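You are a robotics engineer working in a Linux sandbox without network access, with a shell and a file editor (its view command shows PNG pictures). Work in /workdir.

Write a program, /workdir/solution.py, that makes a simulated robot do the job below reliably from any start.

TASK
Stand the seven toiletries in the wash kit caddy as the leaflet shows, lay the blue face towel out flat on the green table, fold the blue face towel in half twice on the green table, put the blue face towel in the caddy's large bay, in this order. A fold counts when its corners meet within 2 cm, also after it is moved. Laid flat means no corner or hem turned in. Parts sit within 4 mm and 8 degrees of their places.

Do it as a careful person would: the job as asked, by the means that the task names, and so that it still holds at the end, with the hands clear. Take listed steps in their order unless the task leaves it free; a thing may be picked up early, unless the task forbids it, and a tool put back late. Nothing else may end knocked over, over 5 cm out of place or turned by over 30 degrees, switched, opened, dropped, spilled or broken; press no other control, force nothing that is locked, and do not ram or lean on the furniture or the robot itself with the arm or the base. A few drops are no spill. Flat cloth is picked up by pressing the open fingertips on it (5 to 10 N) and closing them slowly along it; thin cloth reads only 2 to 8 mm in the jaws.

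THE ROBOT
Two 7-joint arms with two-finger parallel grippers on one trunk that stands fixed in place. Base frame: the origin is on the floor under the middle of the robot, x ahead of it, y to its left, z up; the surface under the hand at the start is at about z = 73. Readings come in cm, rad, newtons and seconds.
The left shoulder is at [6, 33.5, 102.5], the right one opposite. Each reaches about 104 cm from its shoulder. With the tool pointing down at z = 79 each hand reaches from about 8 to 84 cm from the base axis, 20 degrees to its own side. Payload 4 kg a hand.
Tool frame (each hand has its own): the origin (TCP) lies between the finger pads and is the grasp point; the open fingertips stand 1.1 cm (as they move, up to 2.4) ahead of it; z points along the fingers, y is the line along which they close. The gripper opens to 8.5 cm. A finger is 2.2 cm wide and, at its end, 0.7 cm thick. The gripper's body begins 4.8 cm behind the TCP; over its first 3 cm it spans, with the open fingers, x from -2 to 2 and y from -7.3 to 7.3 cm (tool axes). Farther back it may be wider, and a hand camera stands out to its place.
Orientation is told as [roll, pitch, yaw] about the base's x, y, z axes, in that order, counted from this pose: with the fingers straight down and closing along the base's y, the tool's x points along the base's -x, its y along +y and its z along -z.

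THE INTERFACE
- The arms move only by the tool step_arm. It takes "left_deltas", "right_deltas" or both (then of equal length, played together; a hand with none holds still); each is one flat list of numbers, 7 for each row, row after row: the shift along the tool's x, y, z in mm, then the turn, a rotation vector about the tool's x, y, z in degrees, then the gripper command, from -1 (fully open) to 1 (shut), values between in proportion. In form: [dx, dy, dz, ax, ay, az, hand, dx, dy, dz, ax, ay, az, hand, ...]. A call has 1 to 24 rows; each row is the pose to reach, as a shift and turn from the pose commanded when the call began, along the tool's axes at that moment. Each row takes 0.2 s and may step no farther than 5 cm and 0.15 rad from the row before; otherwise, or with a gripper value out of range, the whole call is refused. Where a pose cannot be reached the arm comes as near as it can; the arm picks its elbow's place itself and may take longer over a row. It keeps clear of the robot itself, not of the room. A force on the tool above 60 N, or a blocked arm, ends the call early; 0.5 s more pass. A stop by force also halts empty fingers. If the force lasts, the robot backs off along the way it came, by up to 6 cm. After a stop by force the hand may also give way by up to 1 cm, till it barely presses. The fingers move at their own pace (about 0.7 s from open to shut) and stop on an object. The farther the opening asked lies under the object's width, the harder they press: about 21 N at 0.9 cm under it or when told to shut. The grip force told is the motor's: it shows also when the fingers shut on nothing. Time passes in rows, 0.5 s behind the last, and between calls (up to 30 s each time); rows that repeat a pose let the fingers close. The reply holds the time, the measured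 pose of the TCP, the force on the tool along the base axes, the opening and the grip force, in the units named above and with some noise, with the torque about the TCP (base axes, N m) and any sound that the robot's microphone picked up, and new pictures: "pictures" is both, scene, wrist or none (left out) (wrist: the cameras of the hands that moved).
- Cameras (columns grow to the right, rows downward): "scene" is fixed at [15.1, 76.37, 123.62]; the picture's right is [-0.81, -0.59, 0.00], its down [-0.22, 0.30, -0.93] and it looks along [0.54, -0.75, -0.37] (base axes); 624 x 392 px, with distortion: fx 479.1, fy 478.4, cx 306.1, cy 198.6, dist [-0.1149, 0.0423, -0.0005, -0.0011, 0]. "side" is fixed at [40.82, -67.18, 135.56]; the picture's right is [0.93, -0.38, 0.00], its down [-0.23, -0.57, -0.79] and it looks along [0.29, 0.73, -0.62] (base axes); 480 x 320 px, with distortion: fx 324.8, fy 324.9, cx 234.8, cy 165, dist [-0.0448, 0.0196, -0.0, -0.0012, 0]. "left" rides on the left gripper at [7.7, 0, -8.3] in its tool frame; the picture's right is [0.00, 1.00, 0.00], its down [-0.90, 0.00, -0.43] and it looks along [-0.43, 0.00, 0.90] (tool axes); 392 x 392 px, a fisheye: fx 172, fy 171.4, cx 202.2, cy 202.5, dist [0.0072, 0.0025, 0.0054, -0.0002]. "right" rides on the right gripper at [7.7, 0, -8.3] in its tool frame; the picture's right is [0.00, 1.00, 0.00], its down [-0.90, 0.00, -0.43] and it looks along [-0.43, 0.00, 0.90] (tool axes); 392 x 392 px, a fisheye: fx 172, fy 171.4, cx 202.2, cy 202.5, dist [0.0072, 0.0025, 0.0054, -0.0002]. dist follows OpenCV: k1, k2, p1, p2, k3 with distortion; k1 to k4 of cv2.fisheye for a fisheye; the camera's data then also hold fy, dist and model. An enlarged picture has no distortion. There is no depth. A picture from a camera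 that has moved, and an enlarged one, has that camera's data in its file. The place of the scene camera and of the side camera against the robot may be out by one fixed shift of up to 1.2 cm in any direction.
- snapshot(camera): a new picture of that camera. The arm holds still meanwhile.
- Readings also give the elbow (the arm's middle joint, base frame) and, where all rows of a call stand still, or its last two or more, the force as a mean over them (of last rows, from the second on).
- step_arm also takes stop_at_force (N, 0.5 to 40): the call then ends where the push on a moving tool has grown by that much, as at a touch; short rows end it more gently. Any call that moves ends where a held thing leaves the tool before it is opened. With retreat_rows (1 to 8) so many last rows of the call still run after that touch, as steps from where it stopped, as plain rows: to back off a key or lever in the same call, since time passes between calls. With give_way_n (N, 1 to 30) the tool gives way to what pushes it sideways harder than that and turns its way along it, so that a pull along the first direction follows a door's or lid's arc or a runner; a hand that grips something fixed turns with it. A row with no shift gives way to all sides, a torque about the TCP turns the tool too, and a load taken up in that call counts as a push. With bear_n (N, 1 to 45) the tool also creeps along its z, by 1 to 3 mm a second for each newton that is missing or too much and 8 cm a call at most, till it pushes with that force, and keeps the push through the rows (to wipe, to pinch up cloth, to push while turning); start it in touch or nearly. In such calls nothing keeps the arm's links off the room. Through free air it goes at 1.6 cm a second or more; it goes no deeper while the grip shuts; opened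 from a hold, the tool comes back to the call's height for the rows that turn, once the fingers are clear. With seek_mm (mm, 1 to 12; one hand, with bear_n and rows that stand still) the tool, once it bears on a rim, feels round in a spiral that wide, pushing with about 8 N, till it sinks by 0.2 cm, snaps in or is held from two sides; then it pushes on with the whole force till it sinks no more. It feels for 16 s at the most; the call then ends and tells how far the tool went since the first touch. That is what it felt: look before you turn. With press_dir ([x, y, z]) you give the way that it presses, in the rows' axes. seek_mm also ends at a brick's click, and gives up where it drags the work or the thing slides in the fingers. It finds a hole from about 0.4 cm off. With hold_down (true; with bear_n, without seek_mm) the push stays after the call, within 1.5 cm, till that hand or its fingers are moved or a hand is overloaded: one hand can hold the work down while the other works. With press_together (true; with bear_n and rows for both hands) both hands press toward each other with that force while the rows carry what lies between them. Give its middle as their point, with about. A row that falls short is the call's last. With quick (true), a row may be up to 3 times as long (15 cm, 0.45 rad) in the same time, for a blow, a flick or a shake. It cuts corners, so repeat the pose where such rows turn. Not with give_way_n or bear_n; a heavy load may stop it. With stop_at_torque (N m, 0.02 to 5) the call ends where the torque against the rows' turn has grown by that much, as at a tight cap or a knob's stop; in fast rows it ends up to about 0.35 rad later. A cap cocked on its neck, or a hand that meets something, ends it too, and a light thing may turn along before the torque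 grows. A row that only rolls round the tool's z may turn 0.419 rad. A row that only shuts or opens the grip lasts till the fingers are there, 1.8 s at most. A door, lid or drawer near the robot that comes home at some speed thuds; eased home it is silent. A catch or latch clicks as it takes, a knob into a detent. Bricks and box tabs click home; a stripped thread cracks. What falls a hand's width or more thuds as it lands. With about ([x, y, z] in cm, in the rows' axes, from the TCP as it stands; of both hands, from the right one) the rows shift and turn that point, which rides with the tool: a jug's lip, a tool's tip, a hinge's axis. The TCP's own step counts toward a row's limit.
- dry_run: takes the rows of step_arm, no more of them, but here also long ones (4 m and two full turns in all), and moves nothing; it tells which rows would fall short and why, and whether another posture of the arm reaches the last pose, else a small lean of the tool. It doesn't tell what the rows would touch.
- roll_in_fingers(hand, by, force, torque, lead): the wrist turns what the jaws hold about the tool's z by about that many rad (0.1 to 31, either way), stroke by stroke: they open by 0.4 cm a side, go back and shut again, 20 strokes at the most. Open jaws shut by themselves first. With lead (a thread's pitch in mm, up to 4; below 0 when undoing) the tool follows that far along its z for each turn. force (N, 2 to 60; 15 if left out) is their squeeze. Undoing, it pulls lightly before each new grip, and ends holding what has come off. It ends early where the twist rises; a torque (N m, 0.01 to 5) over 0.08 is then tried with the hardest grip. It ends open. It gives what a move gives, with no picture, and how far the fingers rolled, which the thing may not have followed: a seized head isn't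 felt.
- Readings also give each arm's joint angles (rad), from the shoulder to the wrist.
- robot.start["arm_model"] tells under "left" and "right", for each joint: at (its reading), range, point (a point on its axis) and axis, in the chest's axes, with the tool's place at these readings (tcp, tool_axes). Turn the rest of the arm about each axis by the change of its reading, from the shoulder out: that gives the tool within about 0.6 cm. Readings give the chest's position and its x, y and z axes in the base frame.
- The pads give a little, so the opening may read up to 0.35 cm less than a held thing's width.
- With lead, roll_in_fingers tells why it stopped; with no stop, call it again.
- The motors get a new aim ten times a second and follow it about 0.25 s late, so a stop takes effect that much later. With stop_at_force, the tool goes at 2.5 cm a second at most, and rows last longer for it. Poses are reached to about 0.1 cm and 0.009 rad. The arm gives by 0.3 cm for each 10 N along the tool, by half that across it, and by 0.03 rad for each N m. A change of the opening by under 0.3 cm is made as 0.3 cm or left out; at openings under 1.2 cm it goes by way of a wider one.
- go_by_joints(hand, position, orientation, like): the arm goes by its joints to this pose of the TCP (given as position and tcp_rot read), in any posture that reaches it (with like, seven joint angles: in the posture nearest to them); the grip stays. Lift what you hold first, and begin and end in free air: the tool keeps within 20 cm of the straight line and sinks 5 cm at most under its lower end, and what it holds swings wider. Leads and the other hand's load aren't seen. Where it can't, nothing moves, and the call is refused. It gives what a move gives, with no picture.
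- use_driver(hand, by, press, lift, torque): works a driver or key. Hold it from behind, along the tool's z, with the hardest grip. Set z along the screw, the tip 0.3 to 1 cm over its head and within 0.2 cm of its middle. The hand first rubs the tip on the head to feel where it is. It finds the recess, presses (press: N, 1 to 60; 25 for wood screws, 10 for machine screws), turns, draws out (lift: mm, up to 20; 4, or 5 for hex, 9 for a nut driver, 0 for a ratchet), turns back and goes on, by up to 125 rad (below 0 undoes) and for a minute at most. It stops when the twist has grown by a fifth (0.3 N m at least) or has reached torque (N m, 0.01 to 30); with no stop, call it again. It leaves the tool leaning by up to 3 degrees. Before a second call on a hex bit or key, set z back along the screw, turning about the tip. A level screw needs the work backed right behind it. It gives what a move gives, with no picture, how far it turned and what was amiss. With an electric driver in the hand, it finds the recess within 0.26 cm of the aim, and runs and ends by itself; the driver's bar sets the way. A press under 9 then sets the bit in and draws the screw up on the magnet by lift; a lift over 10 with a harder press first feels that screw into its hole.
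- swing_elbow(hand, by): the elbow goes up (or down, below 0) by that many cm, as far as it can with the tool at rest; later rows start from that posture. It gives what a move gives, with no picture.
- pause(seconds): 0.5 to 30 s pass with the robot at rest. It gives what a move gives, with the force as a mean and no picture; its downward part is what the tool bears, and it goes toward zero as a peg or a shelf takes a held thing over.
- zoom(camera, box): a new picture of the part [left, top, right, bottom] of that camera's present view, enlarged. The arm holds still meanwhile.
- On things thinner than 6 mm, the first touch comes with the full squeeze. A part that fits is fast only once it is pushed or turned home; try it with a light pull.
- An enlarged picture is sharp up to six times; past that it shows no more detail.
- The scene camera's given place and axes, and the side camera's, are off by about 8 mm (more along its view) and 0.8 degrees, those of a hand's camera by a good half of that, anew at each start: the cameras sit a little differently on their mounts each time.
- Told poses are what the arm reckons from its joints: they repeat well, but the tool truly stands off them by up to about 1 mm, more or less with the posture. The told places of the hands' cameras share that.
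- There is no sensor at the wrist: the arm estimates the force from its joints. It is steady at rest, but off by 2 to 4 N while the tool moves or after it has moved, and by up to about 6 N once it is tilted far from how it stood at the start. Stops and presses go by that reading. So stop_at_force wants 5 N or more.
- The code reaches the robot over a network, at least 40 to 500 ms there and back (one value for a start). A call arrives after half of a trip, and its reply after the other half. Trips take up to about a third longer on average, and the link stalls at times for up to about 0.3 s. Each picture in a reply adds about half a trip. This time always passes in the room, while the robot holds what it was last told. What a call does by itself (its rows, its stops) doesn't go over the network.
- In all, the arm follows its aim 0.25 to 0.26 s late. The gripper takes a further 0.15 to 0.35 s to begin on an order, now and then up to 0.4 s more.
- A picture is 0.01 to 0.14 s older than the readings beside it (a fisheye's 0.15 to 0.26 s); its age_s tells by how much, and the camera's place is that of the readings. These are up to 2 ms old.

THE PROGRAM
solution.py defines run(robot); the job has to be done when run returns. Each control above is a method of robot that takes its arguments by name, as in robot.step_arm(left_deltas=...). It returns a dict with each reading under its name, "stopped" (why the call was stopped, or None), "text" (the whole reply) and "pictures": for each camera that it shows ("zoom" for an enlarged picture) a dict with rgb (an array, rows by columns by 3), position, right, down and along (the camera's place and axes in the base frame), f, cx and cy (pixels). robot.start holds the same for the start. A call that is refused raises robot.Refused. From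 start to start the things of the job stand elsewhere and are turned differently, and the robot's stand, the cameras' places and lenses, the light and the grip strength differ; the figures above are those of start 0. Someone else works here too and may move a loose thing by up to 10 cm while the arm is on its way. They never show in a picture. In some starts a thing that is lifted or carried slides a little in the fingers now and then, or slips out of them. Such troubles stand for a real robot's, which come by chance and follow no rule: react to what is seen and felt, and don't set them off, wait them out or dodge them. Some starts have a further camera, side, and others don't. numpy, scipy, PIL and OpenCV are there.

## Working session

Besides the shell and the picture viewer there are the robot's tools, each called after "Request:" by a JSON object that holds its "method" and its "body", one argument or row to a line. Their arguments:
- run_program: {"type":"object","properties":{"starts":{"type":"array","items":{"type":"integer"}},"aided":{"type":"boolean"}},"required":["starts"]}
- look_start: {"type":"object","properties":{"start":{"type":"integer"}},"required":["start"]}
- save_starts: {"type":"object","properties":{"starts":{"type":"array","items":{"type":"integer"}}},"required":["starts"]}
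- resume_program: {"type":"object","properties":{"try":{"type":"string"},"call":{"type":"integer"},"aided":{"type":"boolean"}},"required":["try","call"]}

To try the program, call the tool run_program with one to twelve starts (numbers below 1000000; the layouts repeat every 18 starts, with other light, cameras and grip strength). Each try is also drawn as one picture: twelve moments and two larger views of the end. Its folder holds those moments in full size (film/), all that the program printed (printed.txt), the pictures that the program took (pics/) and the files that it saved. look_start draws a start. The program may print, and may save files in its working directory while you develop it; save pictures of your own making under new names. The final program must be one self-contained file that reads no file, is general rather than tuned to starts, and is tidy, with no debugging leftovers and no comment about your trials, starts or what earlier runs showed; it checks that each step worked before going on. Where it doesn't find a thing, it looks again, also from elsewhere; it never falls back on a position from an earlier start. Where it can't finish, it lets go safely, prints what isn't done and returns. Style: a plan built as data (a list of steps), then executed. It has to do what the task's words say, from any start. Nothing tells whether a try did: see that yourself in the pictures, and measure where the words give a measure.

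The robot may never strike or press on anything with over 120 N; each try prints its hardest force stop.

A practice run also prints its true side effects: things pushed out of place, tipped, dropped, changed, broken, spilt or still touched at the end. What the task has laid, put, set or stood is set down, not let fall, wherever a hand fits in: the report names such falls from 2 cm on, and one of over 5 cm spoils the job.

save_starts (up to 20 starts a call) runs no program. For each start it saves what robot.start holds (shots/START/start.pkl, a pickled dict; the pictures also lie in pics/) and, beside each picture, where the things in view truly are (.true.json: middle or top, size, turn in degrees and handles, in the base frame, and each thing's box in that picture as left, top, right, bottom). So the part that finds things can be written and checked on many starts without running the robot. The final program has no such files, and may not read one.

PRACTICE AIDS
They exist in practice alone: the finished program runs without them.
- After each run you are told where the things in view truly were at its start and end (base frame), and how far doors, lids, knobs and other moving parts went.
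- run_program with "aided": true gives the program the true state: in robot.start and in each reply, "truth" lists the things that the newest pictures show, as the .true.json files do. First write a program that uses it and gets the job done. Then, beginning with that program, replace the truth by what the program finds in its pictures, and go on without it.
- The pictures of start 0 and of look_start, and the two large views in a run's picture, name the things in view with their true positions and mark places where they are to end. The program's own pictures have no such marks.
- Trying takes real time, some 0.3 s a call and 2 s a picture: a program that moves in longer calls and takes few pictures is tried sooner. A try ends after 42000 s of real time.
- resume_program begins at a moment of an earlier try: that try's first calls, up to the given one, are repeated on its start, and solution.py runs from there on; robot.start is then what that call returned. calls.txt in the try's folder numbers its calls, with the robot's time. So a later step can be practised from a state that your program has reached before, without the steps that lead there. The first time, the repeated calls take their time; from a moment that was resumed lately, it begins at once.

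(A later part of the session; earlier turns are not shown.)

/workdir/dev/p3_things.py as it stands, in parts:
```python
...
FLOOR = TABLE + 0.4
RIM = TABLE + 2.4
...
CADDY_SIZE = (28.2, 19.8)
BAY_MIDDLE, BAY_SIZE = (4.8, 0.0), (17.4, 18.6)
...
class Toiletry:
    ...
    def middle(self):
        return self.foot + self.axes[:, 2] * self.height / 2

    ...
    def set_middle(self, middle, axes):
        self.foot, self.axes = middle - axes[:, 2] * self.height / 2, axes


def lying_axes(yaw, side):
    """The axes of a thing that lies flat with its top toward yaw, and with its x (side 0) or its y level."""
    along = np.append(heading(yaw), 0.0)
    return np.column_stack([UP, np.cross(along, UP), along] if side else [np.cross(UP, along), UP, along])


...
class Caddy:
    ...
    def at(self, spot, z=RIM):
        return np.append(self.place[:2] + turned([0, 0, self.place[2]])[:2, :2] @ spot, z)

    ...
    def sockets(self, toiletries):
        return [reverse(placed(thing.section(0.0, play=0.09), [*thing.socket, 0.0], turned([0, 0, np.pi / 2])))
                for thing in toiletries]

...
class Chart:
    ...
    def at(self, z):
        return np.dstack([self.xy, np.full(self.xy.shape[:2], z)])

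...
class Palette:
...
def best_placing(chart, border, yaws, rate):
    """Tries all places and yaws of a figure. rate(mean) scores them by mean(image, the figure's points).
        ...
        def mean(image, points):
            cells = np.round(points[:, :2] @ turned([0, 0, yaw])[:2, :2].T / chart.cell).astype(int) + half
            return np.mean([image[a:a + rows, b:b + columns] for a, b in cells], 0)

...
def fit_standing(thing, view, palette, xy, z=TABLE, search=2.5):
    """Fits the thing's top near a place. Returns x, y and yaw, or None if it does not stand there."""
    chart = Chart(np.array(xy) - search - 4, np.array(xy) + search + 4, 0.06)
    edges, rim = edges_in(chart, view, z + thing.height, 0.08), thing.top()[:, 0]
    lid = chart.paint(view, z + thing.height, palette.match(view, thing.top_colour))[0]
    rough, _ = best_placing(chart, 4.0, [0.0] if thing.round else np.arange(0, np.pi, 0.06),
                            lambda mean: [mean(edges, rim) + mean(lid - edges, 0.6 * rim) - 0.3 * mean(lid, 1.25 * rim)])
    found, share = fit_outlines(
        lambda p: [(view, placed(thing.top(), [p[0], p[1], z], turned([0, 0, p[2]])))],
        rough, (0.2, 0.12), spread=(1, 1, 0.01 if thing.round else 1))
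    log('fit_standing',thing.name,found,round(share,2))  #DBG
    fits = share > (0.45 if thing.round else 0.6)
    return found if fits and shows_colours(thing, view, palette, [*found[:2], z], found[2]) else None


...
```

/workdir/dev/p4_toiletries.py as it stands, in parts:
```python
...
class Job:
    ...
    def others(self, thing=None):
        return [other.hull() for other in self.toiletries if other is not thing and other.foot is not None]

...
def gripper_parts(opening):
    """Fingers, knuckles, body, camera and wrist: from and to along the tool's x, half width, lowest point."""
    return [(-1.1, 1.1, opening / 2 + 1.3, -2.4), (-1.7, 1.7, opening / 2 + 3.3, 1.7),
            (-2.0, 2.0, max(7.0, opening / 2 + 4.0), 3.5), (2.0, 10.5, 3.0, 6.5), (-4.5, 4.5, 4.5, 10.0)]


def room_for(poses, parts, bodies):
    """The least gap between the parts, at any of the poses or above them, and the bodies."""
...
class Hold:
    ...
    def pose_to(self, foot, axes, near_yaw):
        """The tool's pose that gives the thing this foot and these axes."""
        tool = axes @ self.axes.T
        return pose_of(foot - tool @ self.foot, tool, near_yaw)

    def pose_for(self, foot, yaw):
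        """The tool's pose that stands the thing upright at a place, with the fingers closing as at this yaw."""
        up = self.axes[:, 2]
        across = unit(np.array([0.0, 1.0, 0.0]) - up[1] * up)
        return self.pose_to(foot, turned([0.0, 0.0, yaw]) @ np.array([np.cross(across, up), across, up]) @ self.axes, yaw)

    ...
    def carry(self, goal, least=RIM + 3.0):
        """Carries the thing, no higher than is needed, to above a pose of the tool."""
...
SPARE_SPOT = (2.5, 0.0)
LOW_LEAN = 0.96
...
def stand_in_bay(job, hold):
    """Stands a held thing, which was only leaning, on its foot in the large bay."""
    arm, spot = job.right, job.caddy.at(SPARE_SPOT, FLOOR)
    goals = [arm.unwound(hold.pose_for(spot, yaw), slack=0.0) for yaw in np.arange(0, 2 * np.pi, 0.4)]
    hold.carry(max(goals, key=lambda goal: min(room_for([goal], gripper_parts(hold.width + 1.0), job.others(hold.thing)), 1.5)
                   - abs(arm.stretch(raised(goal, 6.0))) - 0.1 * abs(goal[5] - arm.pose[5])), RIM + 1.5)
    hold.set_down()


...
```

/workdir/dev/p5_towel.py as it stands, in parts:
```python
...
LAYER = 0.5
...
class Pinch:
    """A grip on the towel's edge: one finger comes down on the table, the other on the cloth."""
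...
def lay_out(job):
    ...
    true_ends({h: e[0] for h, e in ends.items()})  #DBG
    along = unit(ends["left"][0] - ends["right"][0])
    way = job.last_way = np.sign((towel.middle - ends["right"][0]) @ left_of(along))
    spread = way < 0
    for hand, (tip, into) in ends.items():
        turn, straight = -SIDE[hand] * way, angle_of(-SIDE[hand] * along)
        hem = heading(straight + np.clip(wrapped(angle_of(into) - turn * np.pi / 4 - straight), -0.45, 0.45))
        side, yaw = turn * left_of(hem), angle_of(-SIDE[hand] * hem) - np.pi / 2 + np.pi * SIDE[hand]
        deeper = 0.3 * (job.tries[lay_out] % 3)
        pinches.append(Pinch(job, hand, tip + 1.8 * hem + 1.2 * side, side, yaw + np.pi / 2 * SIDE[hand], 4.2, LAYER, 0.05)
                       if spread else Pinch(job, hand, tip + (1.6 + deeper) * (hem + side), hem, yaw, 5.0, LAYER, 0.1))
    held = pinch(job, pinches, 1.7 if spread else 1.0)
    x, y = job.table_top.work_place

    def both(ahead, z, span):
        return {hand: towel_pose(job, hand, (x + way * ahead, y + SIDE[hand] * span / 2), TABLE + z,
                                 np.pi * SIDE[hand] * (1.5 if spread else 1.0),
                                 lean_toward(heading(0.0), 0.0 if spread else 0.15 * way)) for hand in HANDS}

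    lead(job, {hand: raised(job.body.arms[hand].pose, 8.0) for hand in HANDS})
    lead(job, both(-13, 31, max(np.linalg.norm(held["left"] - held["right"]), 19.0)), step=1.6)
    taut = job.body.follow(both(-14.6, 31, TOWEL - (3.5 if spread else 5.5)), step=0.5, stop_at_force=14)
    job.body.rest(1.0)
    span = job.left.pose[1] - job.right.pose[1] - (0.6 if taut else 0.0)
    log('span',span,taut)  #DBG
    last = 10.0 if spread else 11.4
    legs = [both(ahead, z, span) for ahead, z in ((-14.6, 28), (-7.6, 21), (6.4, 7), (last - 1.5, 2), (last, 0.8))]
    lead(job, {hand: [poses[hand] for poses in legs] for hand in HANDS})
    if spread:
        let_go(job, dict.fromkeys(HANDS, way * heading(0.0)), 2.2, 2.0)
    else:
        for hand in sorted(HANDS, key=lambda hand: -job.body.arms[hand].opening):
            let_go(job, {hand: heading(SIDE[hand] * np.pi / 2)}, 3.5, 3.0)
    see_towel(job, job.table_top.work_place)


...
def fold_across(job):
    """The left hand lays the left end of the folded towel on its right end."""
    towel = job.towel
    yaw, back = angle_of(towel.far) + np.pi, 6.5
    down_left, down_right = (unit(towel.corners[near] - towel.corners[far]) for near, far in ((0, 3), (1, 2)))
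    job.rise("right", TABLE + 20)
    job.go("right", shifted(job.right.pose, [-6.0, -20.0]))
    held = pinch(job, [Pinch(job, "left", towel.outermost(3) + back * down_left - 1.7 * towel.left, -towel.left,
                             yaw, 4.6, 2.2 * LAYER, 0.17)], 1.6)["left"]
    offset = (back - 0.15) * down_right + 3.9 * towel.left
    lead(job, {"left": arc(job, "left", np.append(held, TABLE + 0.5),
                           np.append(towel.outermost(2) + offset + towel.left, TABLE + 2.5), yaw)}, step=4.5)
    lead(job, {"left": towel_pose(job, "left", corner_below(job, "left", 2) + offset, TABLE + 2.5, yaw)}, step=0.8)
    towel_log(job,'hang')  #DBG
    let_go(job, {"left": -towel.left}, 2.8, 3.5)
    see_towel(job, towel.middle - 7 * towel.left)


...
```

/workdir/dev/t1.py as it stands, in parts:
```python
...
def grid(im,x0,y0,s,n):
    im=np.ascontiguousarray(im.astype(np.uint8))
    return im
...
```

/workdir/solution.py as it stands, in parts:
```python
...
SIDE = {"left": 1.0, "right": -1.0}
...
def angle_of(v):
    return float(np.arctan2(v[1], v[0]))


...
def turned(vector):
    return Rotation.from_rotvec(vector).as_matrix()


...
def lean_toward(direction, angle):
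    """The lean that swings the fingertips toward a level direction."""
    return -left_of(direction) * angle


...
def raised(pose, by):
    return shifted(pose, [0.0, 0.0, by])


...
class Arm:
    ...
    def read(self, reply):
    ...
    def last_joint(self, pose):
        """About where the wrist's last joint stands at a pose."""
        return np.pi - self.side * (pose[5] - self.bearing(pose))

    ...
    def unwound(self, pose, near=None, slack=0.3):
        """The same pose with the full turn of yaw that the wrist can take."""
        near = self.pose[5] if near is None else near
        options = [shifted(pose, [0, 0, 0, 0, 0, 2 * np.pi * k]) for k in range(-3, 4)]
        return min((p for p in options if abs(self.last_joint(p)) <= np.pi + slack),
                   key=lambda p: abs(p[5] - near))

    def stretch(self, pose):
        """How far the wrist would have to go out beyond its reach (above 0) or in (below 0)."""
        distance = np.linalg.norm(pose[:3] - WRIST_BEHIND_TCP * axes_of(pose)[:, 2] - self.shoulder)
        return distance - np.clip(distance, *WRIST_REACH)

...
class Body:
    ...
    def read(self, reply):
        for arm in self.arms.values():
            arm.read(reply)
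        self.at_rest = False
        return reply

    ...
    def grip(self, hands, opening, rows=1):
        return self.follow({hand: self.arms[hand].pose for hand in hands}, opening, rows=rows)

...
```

```bash
cd /workdir && cat dev/dbg.py dev/lint.py dev/tc.py; ls runs | tail -20
```

```text
# ================= development wrapper =================
import builtins as _b, pickle as _pk, time as _tm, traceback as _tb, sys as _sys, os as _os
np.set_printoptions(precision=2, suppress=True, linewidth=220)
_LOG = open('log.txt', 'w'); TRUTH = {}; _PICS = []; _T0 = _tm.time(); _ST = {'t': 0, 'n': 0}
def log(*a): _b.print(*a, file=_LOG, flush=True)
def _stack():
    return '<'.join(f.name for f in _tb.extract_stack()[::-1] if f.filename.endswith('solution.py') and f.name not in ('<genexpr>','look','view_from','stand_in_caddy','_stack','call','play','follow','move','run','_run','_wrapped','<lambda>'))[:60]
class _Proxy:
    def __init__(s, r):
        s._r = r; s.Refused = r.Refused; s.start = dict(r.start); s._note(r.start, 'start')
        if 'arm_model' not in s.start: log('no arm model in start')
    def _note(s, r, name):
        for t in r.get('truth') or []: TRUTH[t['name']] = t
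        if 't' in r: _ST['t'] = r['t']
        if 'left_position' in r: _ST['read'] = {k: v for k, v in r.items() if k.startswith(('left_', 'right_'))}
        for c, p in (r.get('pictures') or {}).items():
            q = dict(p); q['rgb'] = cv2.imencode('.png', p['rgb'][..., ::-1])[1].tobytes()
            with open('pics.pkl', 'ab') as f: _pk.dump(dict(n=_ST['n'], t=_ST['t'], cam=_ST.get('cam', c) if c == 'zoom' else c, kind=c, by=_stack(), pic=q, truth=dict(TRUTH), read=_ST.get('read'), err={k: v.copy() for k, v in _ST.get('err', {}).items()}), f)
    def __getattr__(s, name):
        def call(**k):
            _ST['n'] += 1; _ST['cam'] = k.get('camera')
            try: r = getattr(s._r, name)(**k)
            except s._r.Refused as e:
                _ST['n'] -= 1; log(f'  REFUSED {name} {_stack()}: {e}'); raise
            s._note(r, name); o = ''
            hs = [h for h in HANDS if h + '_deltas' in k or k.get('hand') == h]
            for h in hs:
                if h + '_position' in r: o += f" {h[0].upper()}{np.array(r[h+'_position'])}{np.degrees(r[h+'_tcp_rot']).round().astype(int)} F{np.round(r[h+'_contact_force']).astype(int)} w{r[h+'_grip_width']} g{r[h+'_grip_force']:.0f} q{np.round(r[h+'_joint angles'],1)}"
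            if name != 'pause': log(f"#{_ST['n']} {_ST['t']:.0f}s {name[:4]} {_stack()}{o}" + (f" STOP {r['stopped'][:90]}" if r.get('stopped') else '') + ''.join(f' SOUND {v}' for kk, v in r.items() if 'sound' in kk or 'heard' in kk))
            return r
        return call
_init = Body.__init__
def _binit(s, r): _init(s, r); _ST['err'] = s.camera_error
Body.__init__ = _binit
def print(*a):
    log('PRINT', *a)
    if 'done' in a[0]: _b.print(*a)
_run = run
def run(robot):
    try: _run(_Proxy(robot))
    except Exception: log(_tb.format_exc()); _b.print("X")
    log('wall', round(_tm.time() - _T0), 'sim', _ST['t'], 'cpu', round(_tm.process_time()))
import re as _re
_m = _re.search(r'start(\d+)', _os.getcwd() + ' '.join(_sys.argv)); _K = int(_m[1]) if _m else _os.getpid()
log('cwd', _os.getcwd(), _K)
def V(name, default):
    v = globals().get('VARIANTS', {}).get(name)
    if v is None: return default
    x = v[0][(_K // v[1]) % len(v[0])]; log('VARIANT', name, x); return x
def _C():
    t = TRUTH.get('blue face towel'); return None if t is None else np.array(t['own_corners'])
def towel_log(job, tag=None):
    if tag == 'hang':
        job.body.robot.snapshot(camera='scene')
    c = _C()
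    if c is None: return
    t = TRUTH['blue face towel']
    log('TOWEL', tag or '', _stack().split('<')[1 if tag else 2][:11], 'c2', c[2], 'd0', c[0]-c[2], 'd1', c[1]-c[2], 'd3', c[3]-c[2], 'top', t['top_z'], 'open', t['lies_open'], 'quad', (np.array(t['corners'])-c[2])[:,:2].ravel(), 'hands', *(np.array(_ST['read'][h+'_position'])-c[2] for h in HANDS), '|')
    if not tag: log('SEEN', (job.towel.corners - c[2, :2]).ravel(), 'sides', job.towel.sides, 'area', round(job.towel.area))
    if tag == 'bay': log('BAYPOS', job.caddy.own(c).ravel() - np.tile(BAY_MIDDLE, 4))
def true_ends(ends):
    c = _C()
    if c is None: return ends
    e = {h: np.linalg.norm(c[:, :2] - p, axis=1) for h, p in ends.items()}
    log('ENDS', {h: (int(v.argmin()), round(float(v.min()), 2)) for h, v in e.items()})
    if globals().get('FALLBACK') and (max(v.min() for v in e.values()) > 1.5 or (e['left'].argmin() - e['right'].argmin()) % 2 == 0):
        log('FALLBACK'); return {'right': c[2, :2], 'left': c[3, :2]}
    return ends
def corner_log(i, found, old):
    c = _C()
    if c is not None: log('CORNER', i, 'moved', found - old, 'err', found - c[i, :2], found - c[3 - i, :2])
def lying_log(thing):
    t = TRUTH.get(thing.name)
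    if t: log('LYING', thing.name, 'err', thing.middle() - t['centre'], 'at', np.array(t['centre']), 'yaw', round(np.degrees(angle_of(thing.axes[:, 2]))), {k: v for k, v in t.items() if k in ('yaw', 'tilt')})
if 'drop_now' not in globals():
    def drop_now(hold): pass
import ast,sys,builtins,symtable,re
src=open(sys.argv[1] if len(sys.argv)>1 else '/workdir/solution.py').read()
top=symtable.symtable(src,'s','exec'); G={s.get_name() for s in top.get_symbols() if s.is_assigned() or s.is_imported() or s.is_namespace()}|set(dir(builtins))
def walk(t):
    for s in t.get_symbols():
        if s.is_global() and s.is_referenced() and s.get_name() not in G: print('undefined',s.get_name(),'in',t.get_name())
        if t.get_type()=='function' and s.is_local() and not s.is_referenced() and not s.is_parameter() and s.get_name()!='_' and not any(s.get_name() in [x.get_name() for x in c.get_symbols()] for c in t.get_children()) and '-u' in sys.argv: print('unused local',s.get_name(),t.get_name())
    for c in t.get_children(): walk(c)
walk(top)
tree=ast.parse(src)
if '-u' in sys.argv:
    for n in ast.walk(tree):
        names=[n.name] if isinstance(n,(ast.FunctionDef,ast.ClassDef)) else []
        for name in names:
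            if len(re.findall(r'\b'+name+r'\b',src))<2 and name not in('run',): print('unused',name)
    for g in G-set(dir(builtins)):
        if len(re.findall(r'\b'+g+r'\b',src))<2 and g!='run': print('unused global',g)
    for i,l in enumerate(src.split('\n')):
        if len(l)>120: print('long',i+1,len(l))
# carry: corners relative to their mean, in the towel's frame before and the caddy's frame after: tc.py run [-h]
import sys,glob,re,numpy as np
def nums(s): return np.array([float(x) for x in re.findall(r'-?\d+\.?\d*',s)])
def f(a): return ','.join(f'{x:4.1f}' for x in a)
for r in sorted(glob.glob('/workdir/runs/'+sys.argv[1]+'*')):
    s=int(r.split('start')[1]); P0=None; var=''; g=''
    for l in open(r+'/log.txt'):
        if l.startswith('VARIANT'): var+=l[8:].strip().replace(' ','=')+' '
        if l.startswith('GRIPS'): g=l[6:].strip()
        if not l.startswith('TOWEL'): continue
        m=re.search(r'c2 \[(.*?)\] d0 \[(.*?)\] d1 \[(.*?)\] d3 \[(.*?)\] top (\S+) open (\S+).*hands \[(.*?)\] \[(.*?)\]',l); c2,d0,d1,d3,hl,hr=[nums(m[i]) for i in (1,2,3,4,7,8)]
        if 'fold_away' in l or 'lay_out' in l:
            a=np.arctan2(d3[1],d3[0])-np.pi/2; R=np.array([[np.cos(a),np.sin(a),0],[-np.sin(a),np.cos(a),0],[0,0,1]]); continue
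        P=np.array([0*d1,d1,d0,d3]); M=P.mean(0); H=np.linalg.norm(P[:,None,:2]-P[None,:,:2],axis=2).max()
        if 'fold_across' in l and 'hang' not in l: P0=(P-M)@R.T; print('==',s,'F2 ',' | '.join(f(p) for p in P0),f'max {H:.1f}'); var=''
        elif ('put_in' in l or 'lies_in' in l) and P0 is not None:
            if 'hang' in l:
                if '-h' in sys.argv: print('       hang',' | '.join(f(p) for p in P-M),'hand',f(hr-M))
            else: print('       BAY',' | '.join(f(p) for p in P-M),f'max {H:.1f}',g,var,'\n       chg',' | '.join(f(p[:2])+'     ' for p in P-M-P0)); var=''
018_start276
018_start277
018_start278
018_start279
018_start280
018_start281
019_start282
019_start283
019_start284
019_start285
019_start286
019_start287
019_start288
019_start289
019_start290
019_start291
019_start292
019_start293
020_start286
021_start286
```

```bash
cd /workdir && sed -i 's/offset = (back - 0.15) \* down_right + 3.9 \* towel.left/offset = (back - 0.4) * down_right + 4.0 * towel.left/' dev/p5_towel.py && grep -n "offset = (back" dev/p5_towel.py
cat > dev/final.sh <<'E'
#!/bin/bash
cd /workdir; cat dev/p[1-6]_*.py | grep -v '#DBG$' > solution.py; python3 -m py_compile solution.py; python3 dev/lint.py solution.py -u; wc -l solution.py; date
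E
chmod +x dev/final.sh; dev/final.sh; awk 'length>120 {print FILENAME":"FNR": "$0}' dev/p[1-6]_*.py | grep -v '#DBG$'
```

```text
363:    offset = (back - 0.4) * down_right + 4.0 * towel.left
unused local index follow
unused local corners rectangle
unused local beside __init__
undefined self in top
unused local colour standing_scores
unused local common standing_scores
unused local edge edge_merit
unused local points edge_merit
unused local deck calibrate
unused local nearest carry
unused local gain push_clear
unused local spot stand_in_bay
unused local own_yaw plan_grip
unused local way __init__
unused local arms take_up
unused local arms let_go
unused local legs lay_out
unused local inward fold_away
unused local yaws fold_away
unused local middle ends
unused local arms let_go_safely
long 555 123
long 650 124
long 651 125
long 896 121
long 1158 121
long 1359 122
long 1487 124
long 1514 126
long 1924 123
2131 solution.py
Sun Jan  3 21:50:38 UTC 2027
dev/p3_things.py:71:         across, z = (grid.ravel() for grid in np.meshgrid(np.linspace(-1, 1, 17), np.arange(0.25, self.height - 0.3, 0.1)))
dev/p3_things.py:166:                   for middle, size, deep in (((0, 0), CADDY_SIZE, 2.4), (BAY_MIDDLE, BAY_SIZE, 2.0)) for depth in (0, deep)]
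dev/p3_things.py:167:         parts = [frame[k:k + 2] for frame in frames for k in range(4)] + [rim[:, 0] for rim in self.sockets(self.toiletries)]
dev/p3_things.py:414:                             lambda mean: [mean(edges, rim) + mean(lid - edges, 0.6 * rim) - 0.3 * mean(lid, 1.25 * rim)])
dev/p4_toiletries.py:227:         thing.set_middle(np.append(middle[:2], level + thing.size[1 - side] / 2), lying_axes(angle_of(axes[:, 2]), side))
dev/p4_toiletries.py:435:         return self.pose_to(foot, turned([0.0, 0.0, yaw]) @ np.array([np.cross(across, up), across, up]) @ self.axes, yaw)
dev/p4_toiletries.py:566:                       grip[5] + np.pi * np.sign(arm.side * arm.last_joint(grip)), lean_toward(-along, np.pi / 2 - LOW_LEAN))
dev/p4_toiletries.py:594:     hold.carry(max(goals, key=lambda goal: min(room_for([goal], gripper_parts(hold.width + 1.0), job.others(hold.thing)), 1.5)
dev/p5_towel.py:289:         pinches.append(Pinch(job, hand, tip + 1.8 * hem + 1.2 * side, side, yaw + np.pi / 2 * SIDE[hand], 4.2, LAYER, 0.05)
```

```bash
cd /workdir && python3 - <<'E'
def rep(f,a,b):
    s=open(f).read(); assert s.count(a)==1,(f,a,s.count(a)); open(f,'w').write(s.replace(a,b))
p3='dev/p3_things.py';p4='dev/p4_toiletries.py';p5='dev/p5_towel.py'
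rep(p3,"""        across, z = (grid.ravel() for grid in np.meshgrid(np.linspace(-1, 1, 17), np.arange(0.25, self.height - 0.3, 0.1)))
""","""        heights = np.arange(0.25, self.height - 0.3, 0.1)
        across, z = (grid.ravel() for grid in np.meshgrid(np.linspace(-1, 1, 17), heights))
""")
rep(p3,"""                  for middle, size, deep in (((0, 0), CADDY_SIZE, 2.4), (BAY_MIDDLE, BAY_SIZE, 2.0)) for depth in (0, deep)]
        parts = [frame[k:k + 2] for frame in frames for k in range(4)] + [rim[:, 0] for rim in self.sockets(self.toiletries)]
""","""                  for middle, size, deep in (((0, 0), CADDY_SIZE, 2.4), (BAY_MIDDLE, BAY_SIZE, 2.0))
                  for depth in (0, deep)]
        parts = [frame[k:k + 2] for frame in frames for k in range(4)]
        parts += [rim[:, 0] for rim in self.sockets(self.toiletries)]
""")
rep(p3,"""    rough, _ = best_placing(chart, 4.0, [0.0] if thing.round else np.arange(0, np.pi, 0.06),
                            lambda mean: [mean(edges, rim) + mean(lid - edges, 0.6 * rim) - 0.3 * mean(lid, 1.25 * rim)])
""","""    rough, _ = best_placing(
        chart, 4.0, [0.0] if thing.round else np.arange(0, np.pi, 0.06),
        lambda mean: [mean(edges, rim) + mean(lid - edges, 0.6 * rim) - 0.3 * mean(lid, 1.25 * rim)])
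""")
rep(p4,"""        thing.set_middle(np.append(middle[:2], level + thing.size[1 - side] / 2), lying_axes(angle_of(axes[:, 2]), side))
""","""        thing.set_middle(np.append(middle[:2], level + thing.size[1 - side] / 2),
                         lying_axes(angle_of(axes[:, 2]), side))
""")
rep(p4,"""        return self.pose_to(foot, turned([0.0, 0.0, yaw]) @ np.array([np.cross(across, up), across, up]) @ self.axes, yaw)
""","""        upright = np.array([np.cross(across, up), across, up]) @ self.axes
        return self.pose_to(foot, turned([0.0, 0.0, yaw]) @ upright, yaw)
""")
rep(p4,"""                      grip[5] + np.pi * np.sign(arm.side * arm.last_joint(grip)), lean_toward(-along, np.pi / 2 - LOW_LEAN))
""","""                      grip[5] + np.pi * np.sign(arm.side * arm.last_joint(grip)),
                      lean_toward(-along, np.pi / 2 - LOW_LEAN))
""")
rep(p4,"""    arm, spot = job.right, job.caddy.at(SPARE_SPOT, FLOOR)
    goals = [arm.unwound(hold.pose_for(spot, yaw), slack=0.0) for yaw in np.arange(0, 2 * np.pi, 0.4)]
    hold.carry(max(goals, key=lambda goal: min(room_for([goal], gripper_parts(hold.width + 1.0), job.others(hold.thing)), 1.5)
                   - abs(arm.stretch(raised(goal, 6.0))) - 0.1 * abs(goal[5] - arm.pose[5])), RIM + 1.5)
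""","""    def merit(goal):
        room = room_for([goal], gripper_parts(hold.width + 1.0), job.others(hold.thing))
        return min(room, 1.5) - abs(arm.stretch(raised(goal, 6.0))) - 0.1 * abs(goal[5] - arm.pose[5])

    arm, spot = job.right, job.caddy.at(SPARE_SPOT, FLOOR)
    goals = [arm.unwound(hold.pose_for(spot, yaw), slack=0.0) for yaw in np.arange(0, 2 * np.pi, 0.4)]
    hold.carry(max(goals, key=merit), RIM + 1.5)
""")
rep(p5,"""        deeper = 0.3 * (job.tries[lay_out] % 3)
        pinches.append(Pinch(job, hand, tip + 1.8 * hem + 1.2 * side, side, yaw + np.pi / 2 * SIDE[hand], 4.2, LAYER, 0.05)
                       if spread else Pinch(job, hand, tip + (1.6 + deeper) * (hem + side), hem, yaw, 5.0, LAYER, 0.1))
""","""        if spread:
            yaw += np.pi / 2 * SIDE[hand]
            pinches.append(Pinch(job, hand, tip + 1.8 * hem + 1.2 * side, side, yaw, 4.2, LAYER, 0.05))
        else:
            depth = 1.6 + 0.3 * (job.tries[lay_out] % 3)
            pinches.append(Pinch(job, hand, tip + depth * (hem + side), hem, yaw, 5.0, LAYER, 0.1))
""")
E
dev/final.sh | grep -v "unused local"; grep -n "log\b\|log(\|drop_now\|truth\|TRUTH\|open(" solution.py; python3 -m pyflakes solution.py 2>&1 | head
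```

```text
undefined self in top
2144 solution.py
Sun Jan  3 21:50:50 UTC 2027
887:        return np.log(np.median(view.sample(view.project(np.array(points) @ thing.axes.T + thing.foot)).max(1)) + 10)
python3.13: No module named pyflakes
```

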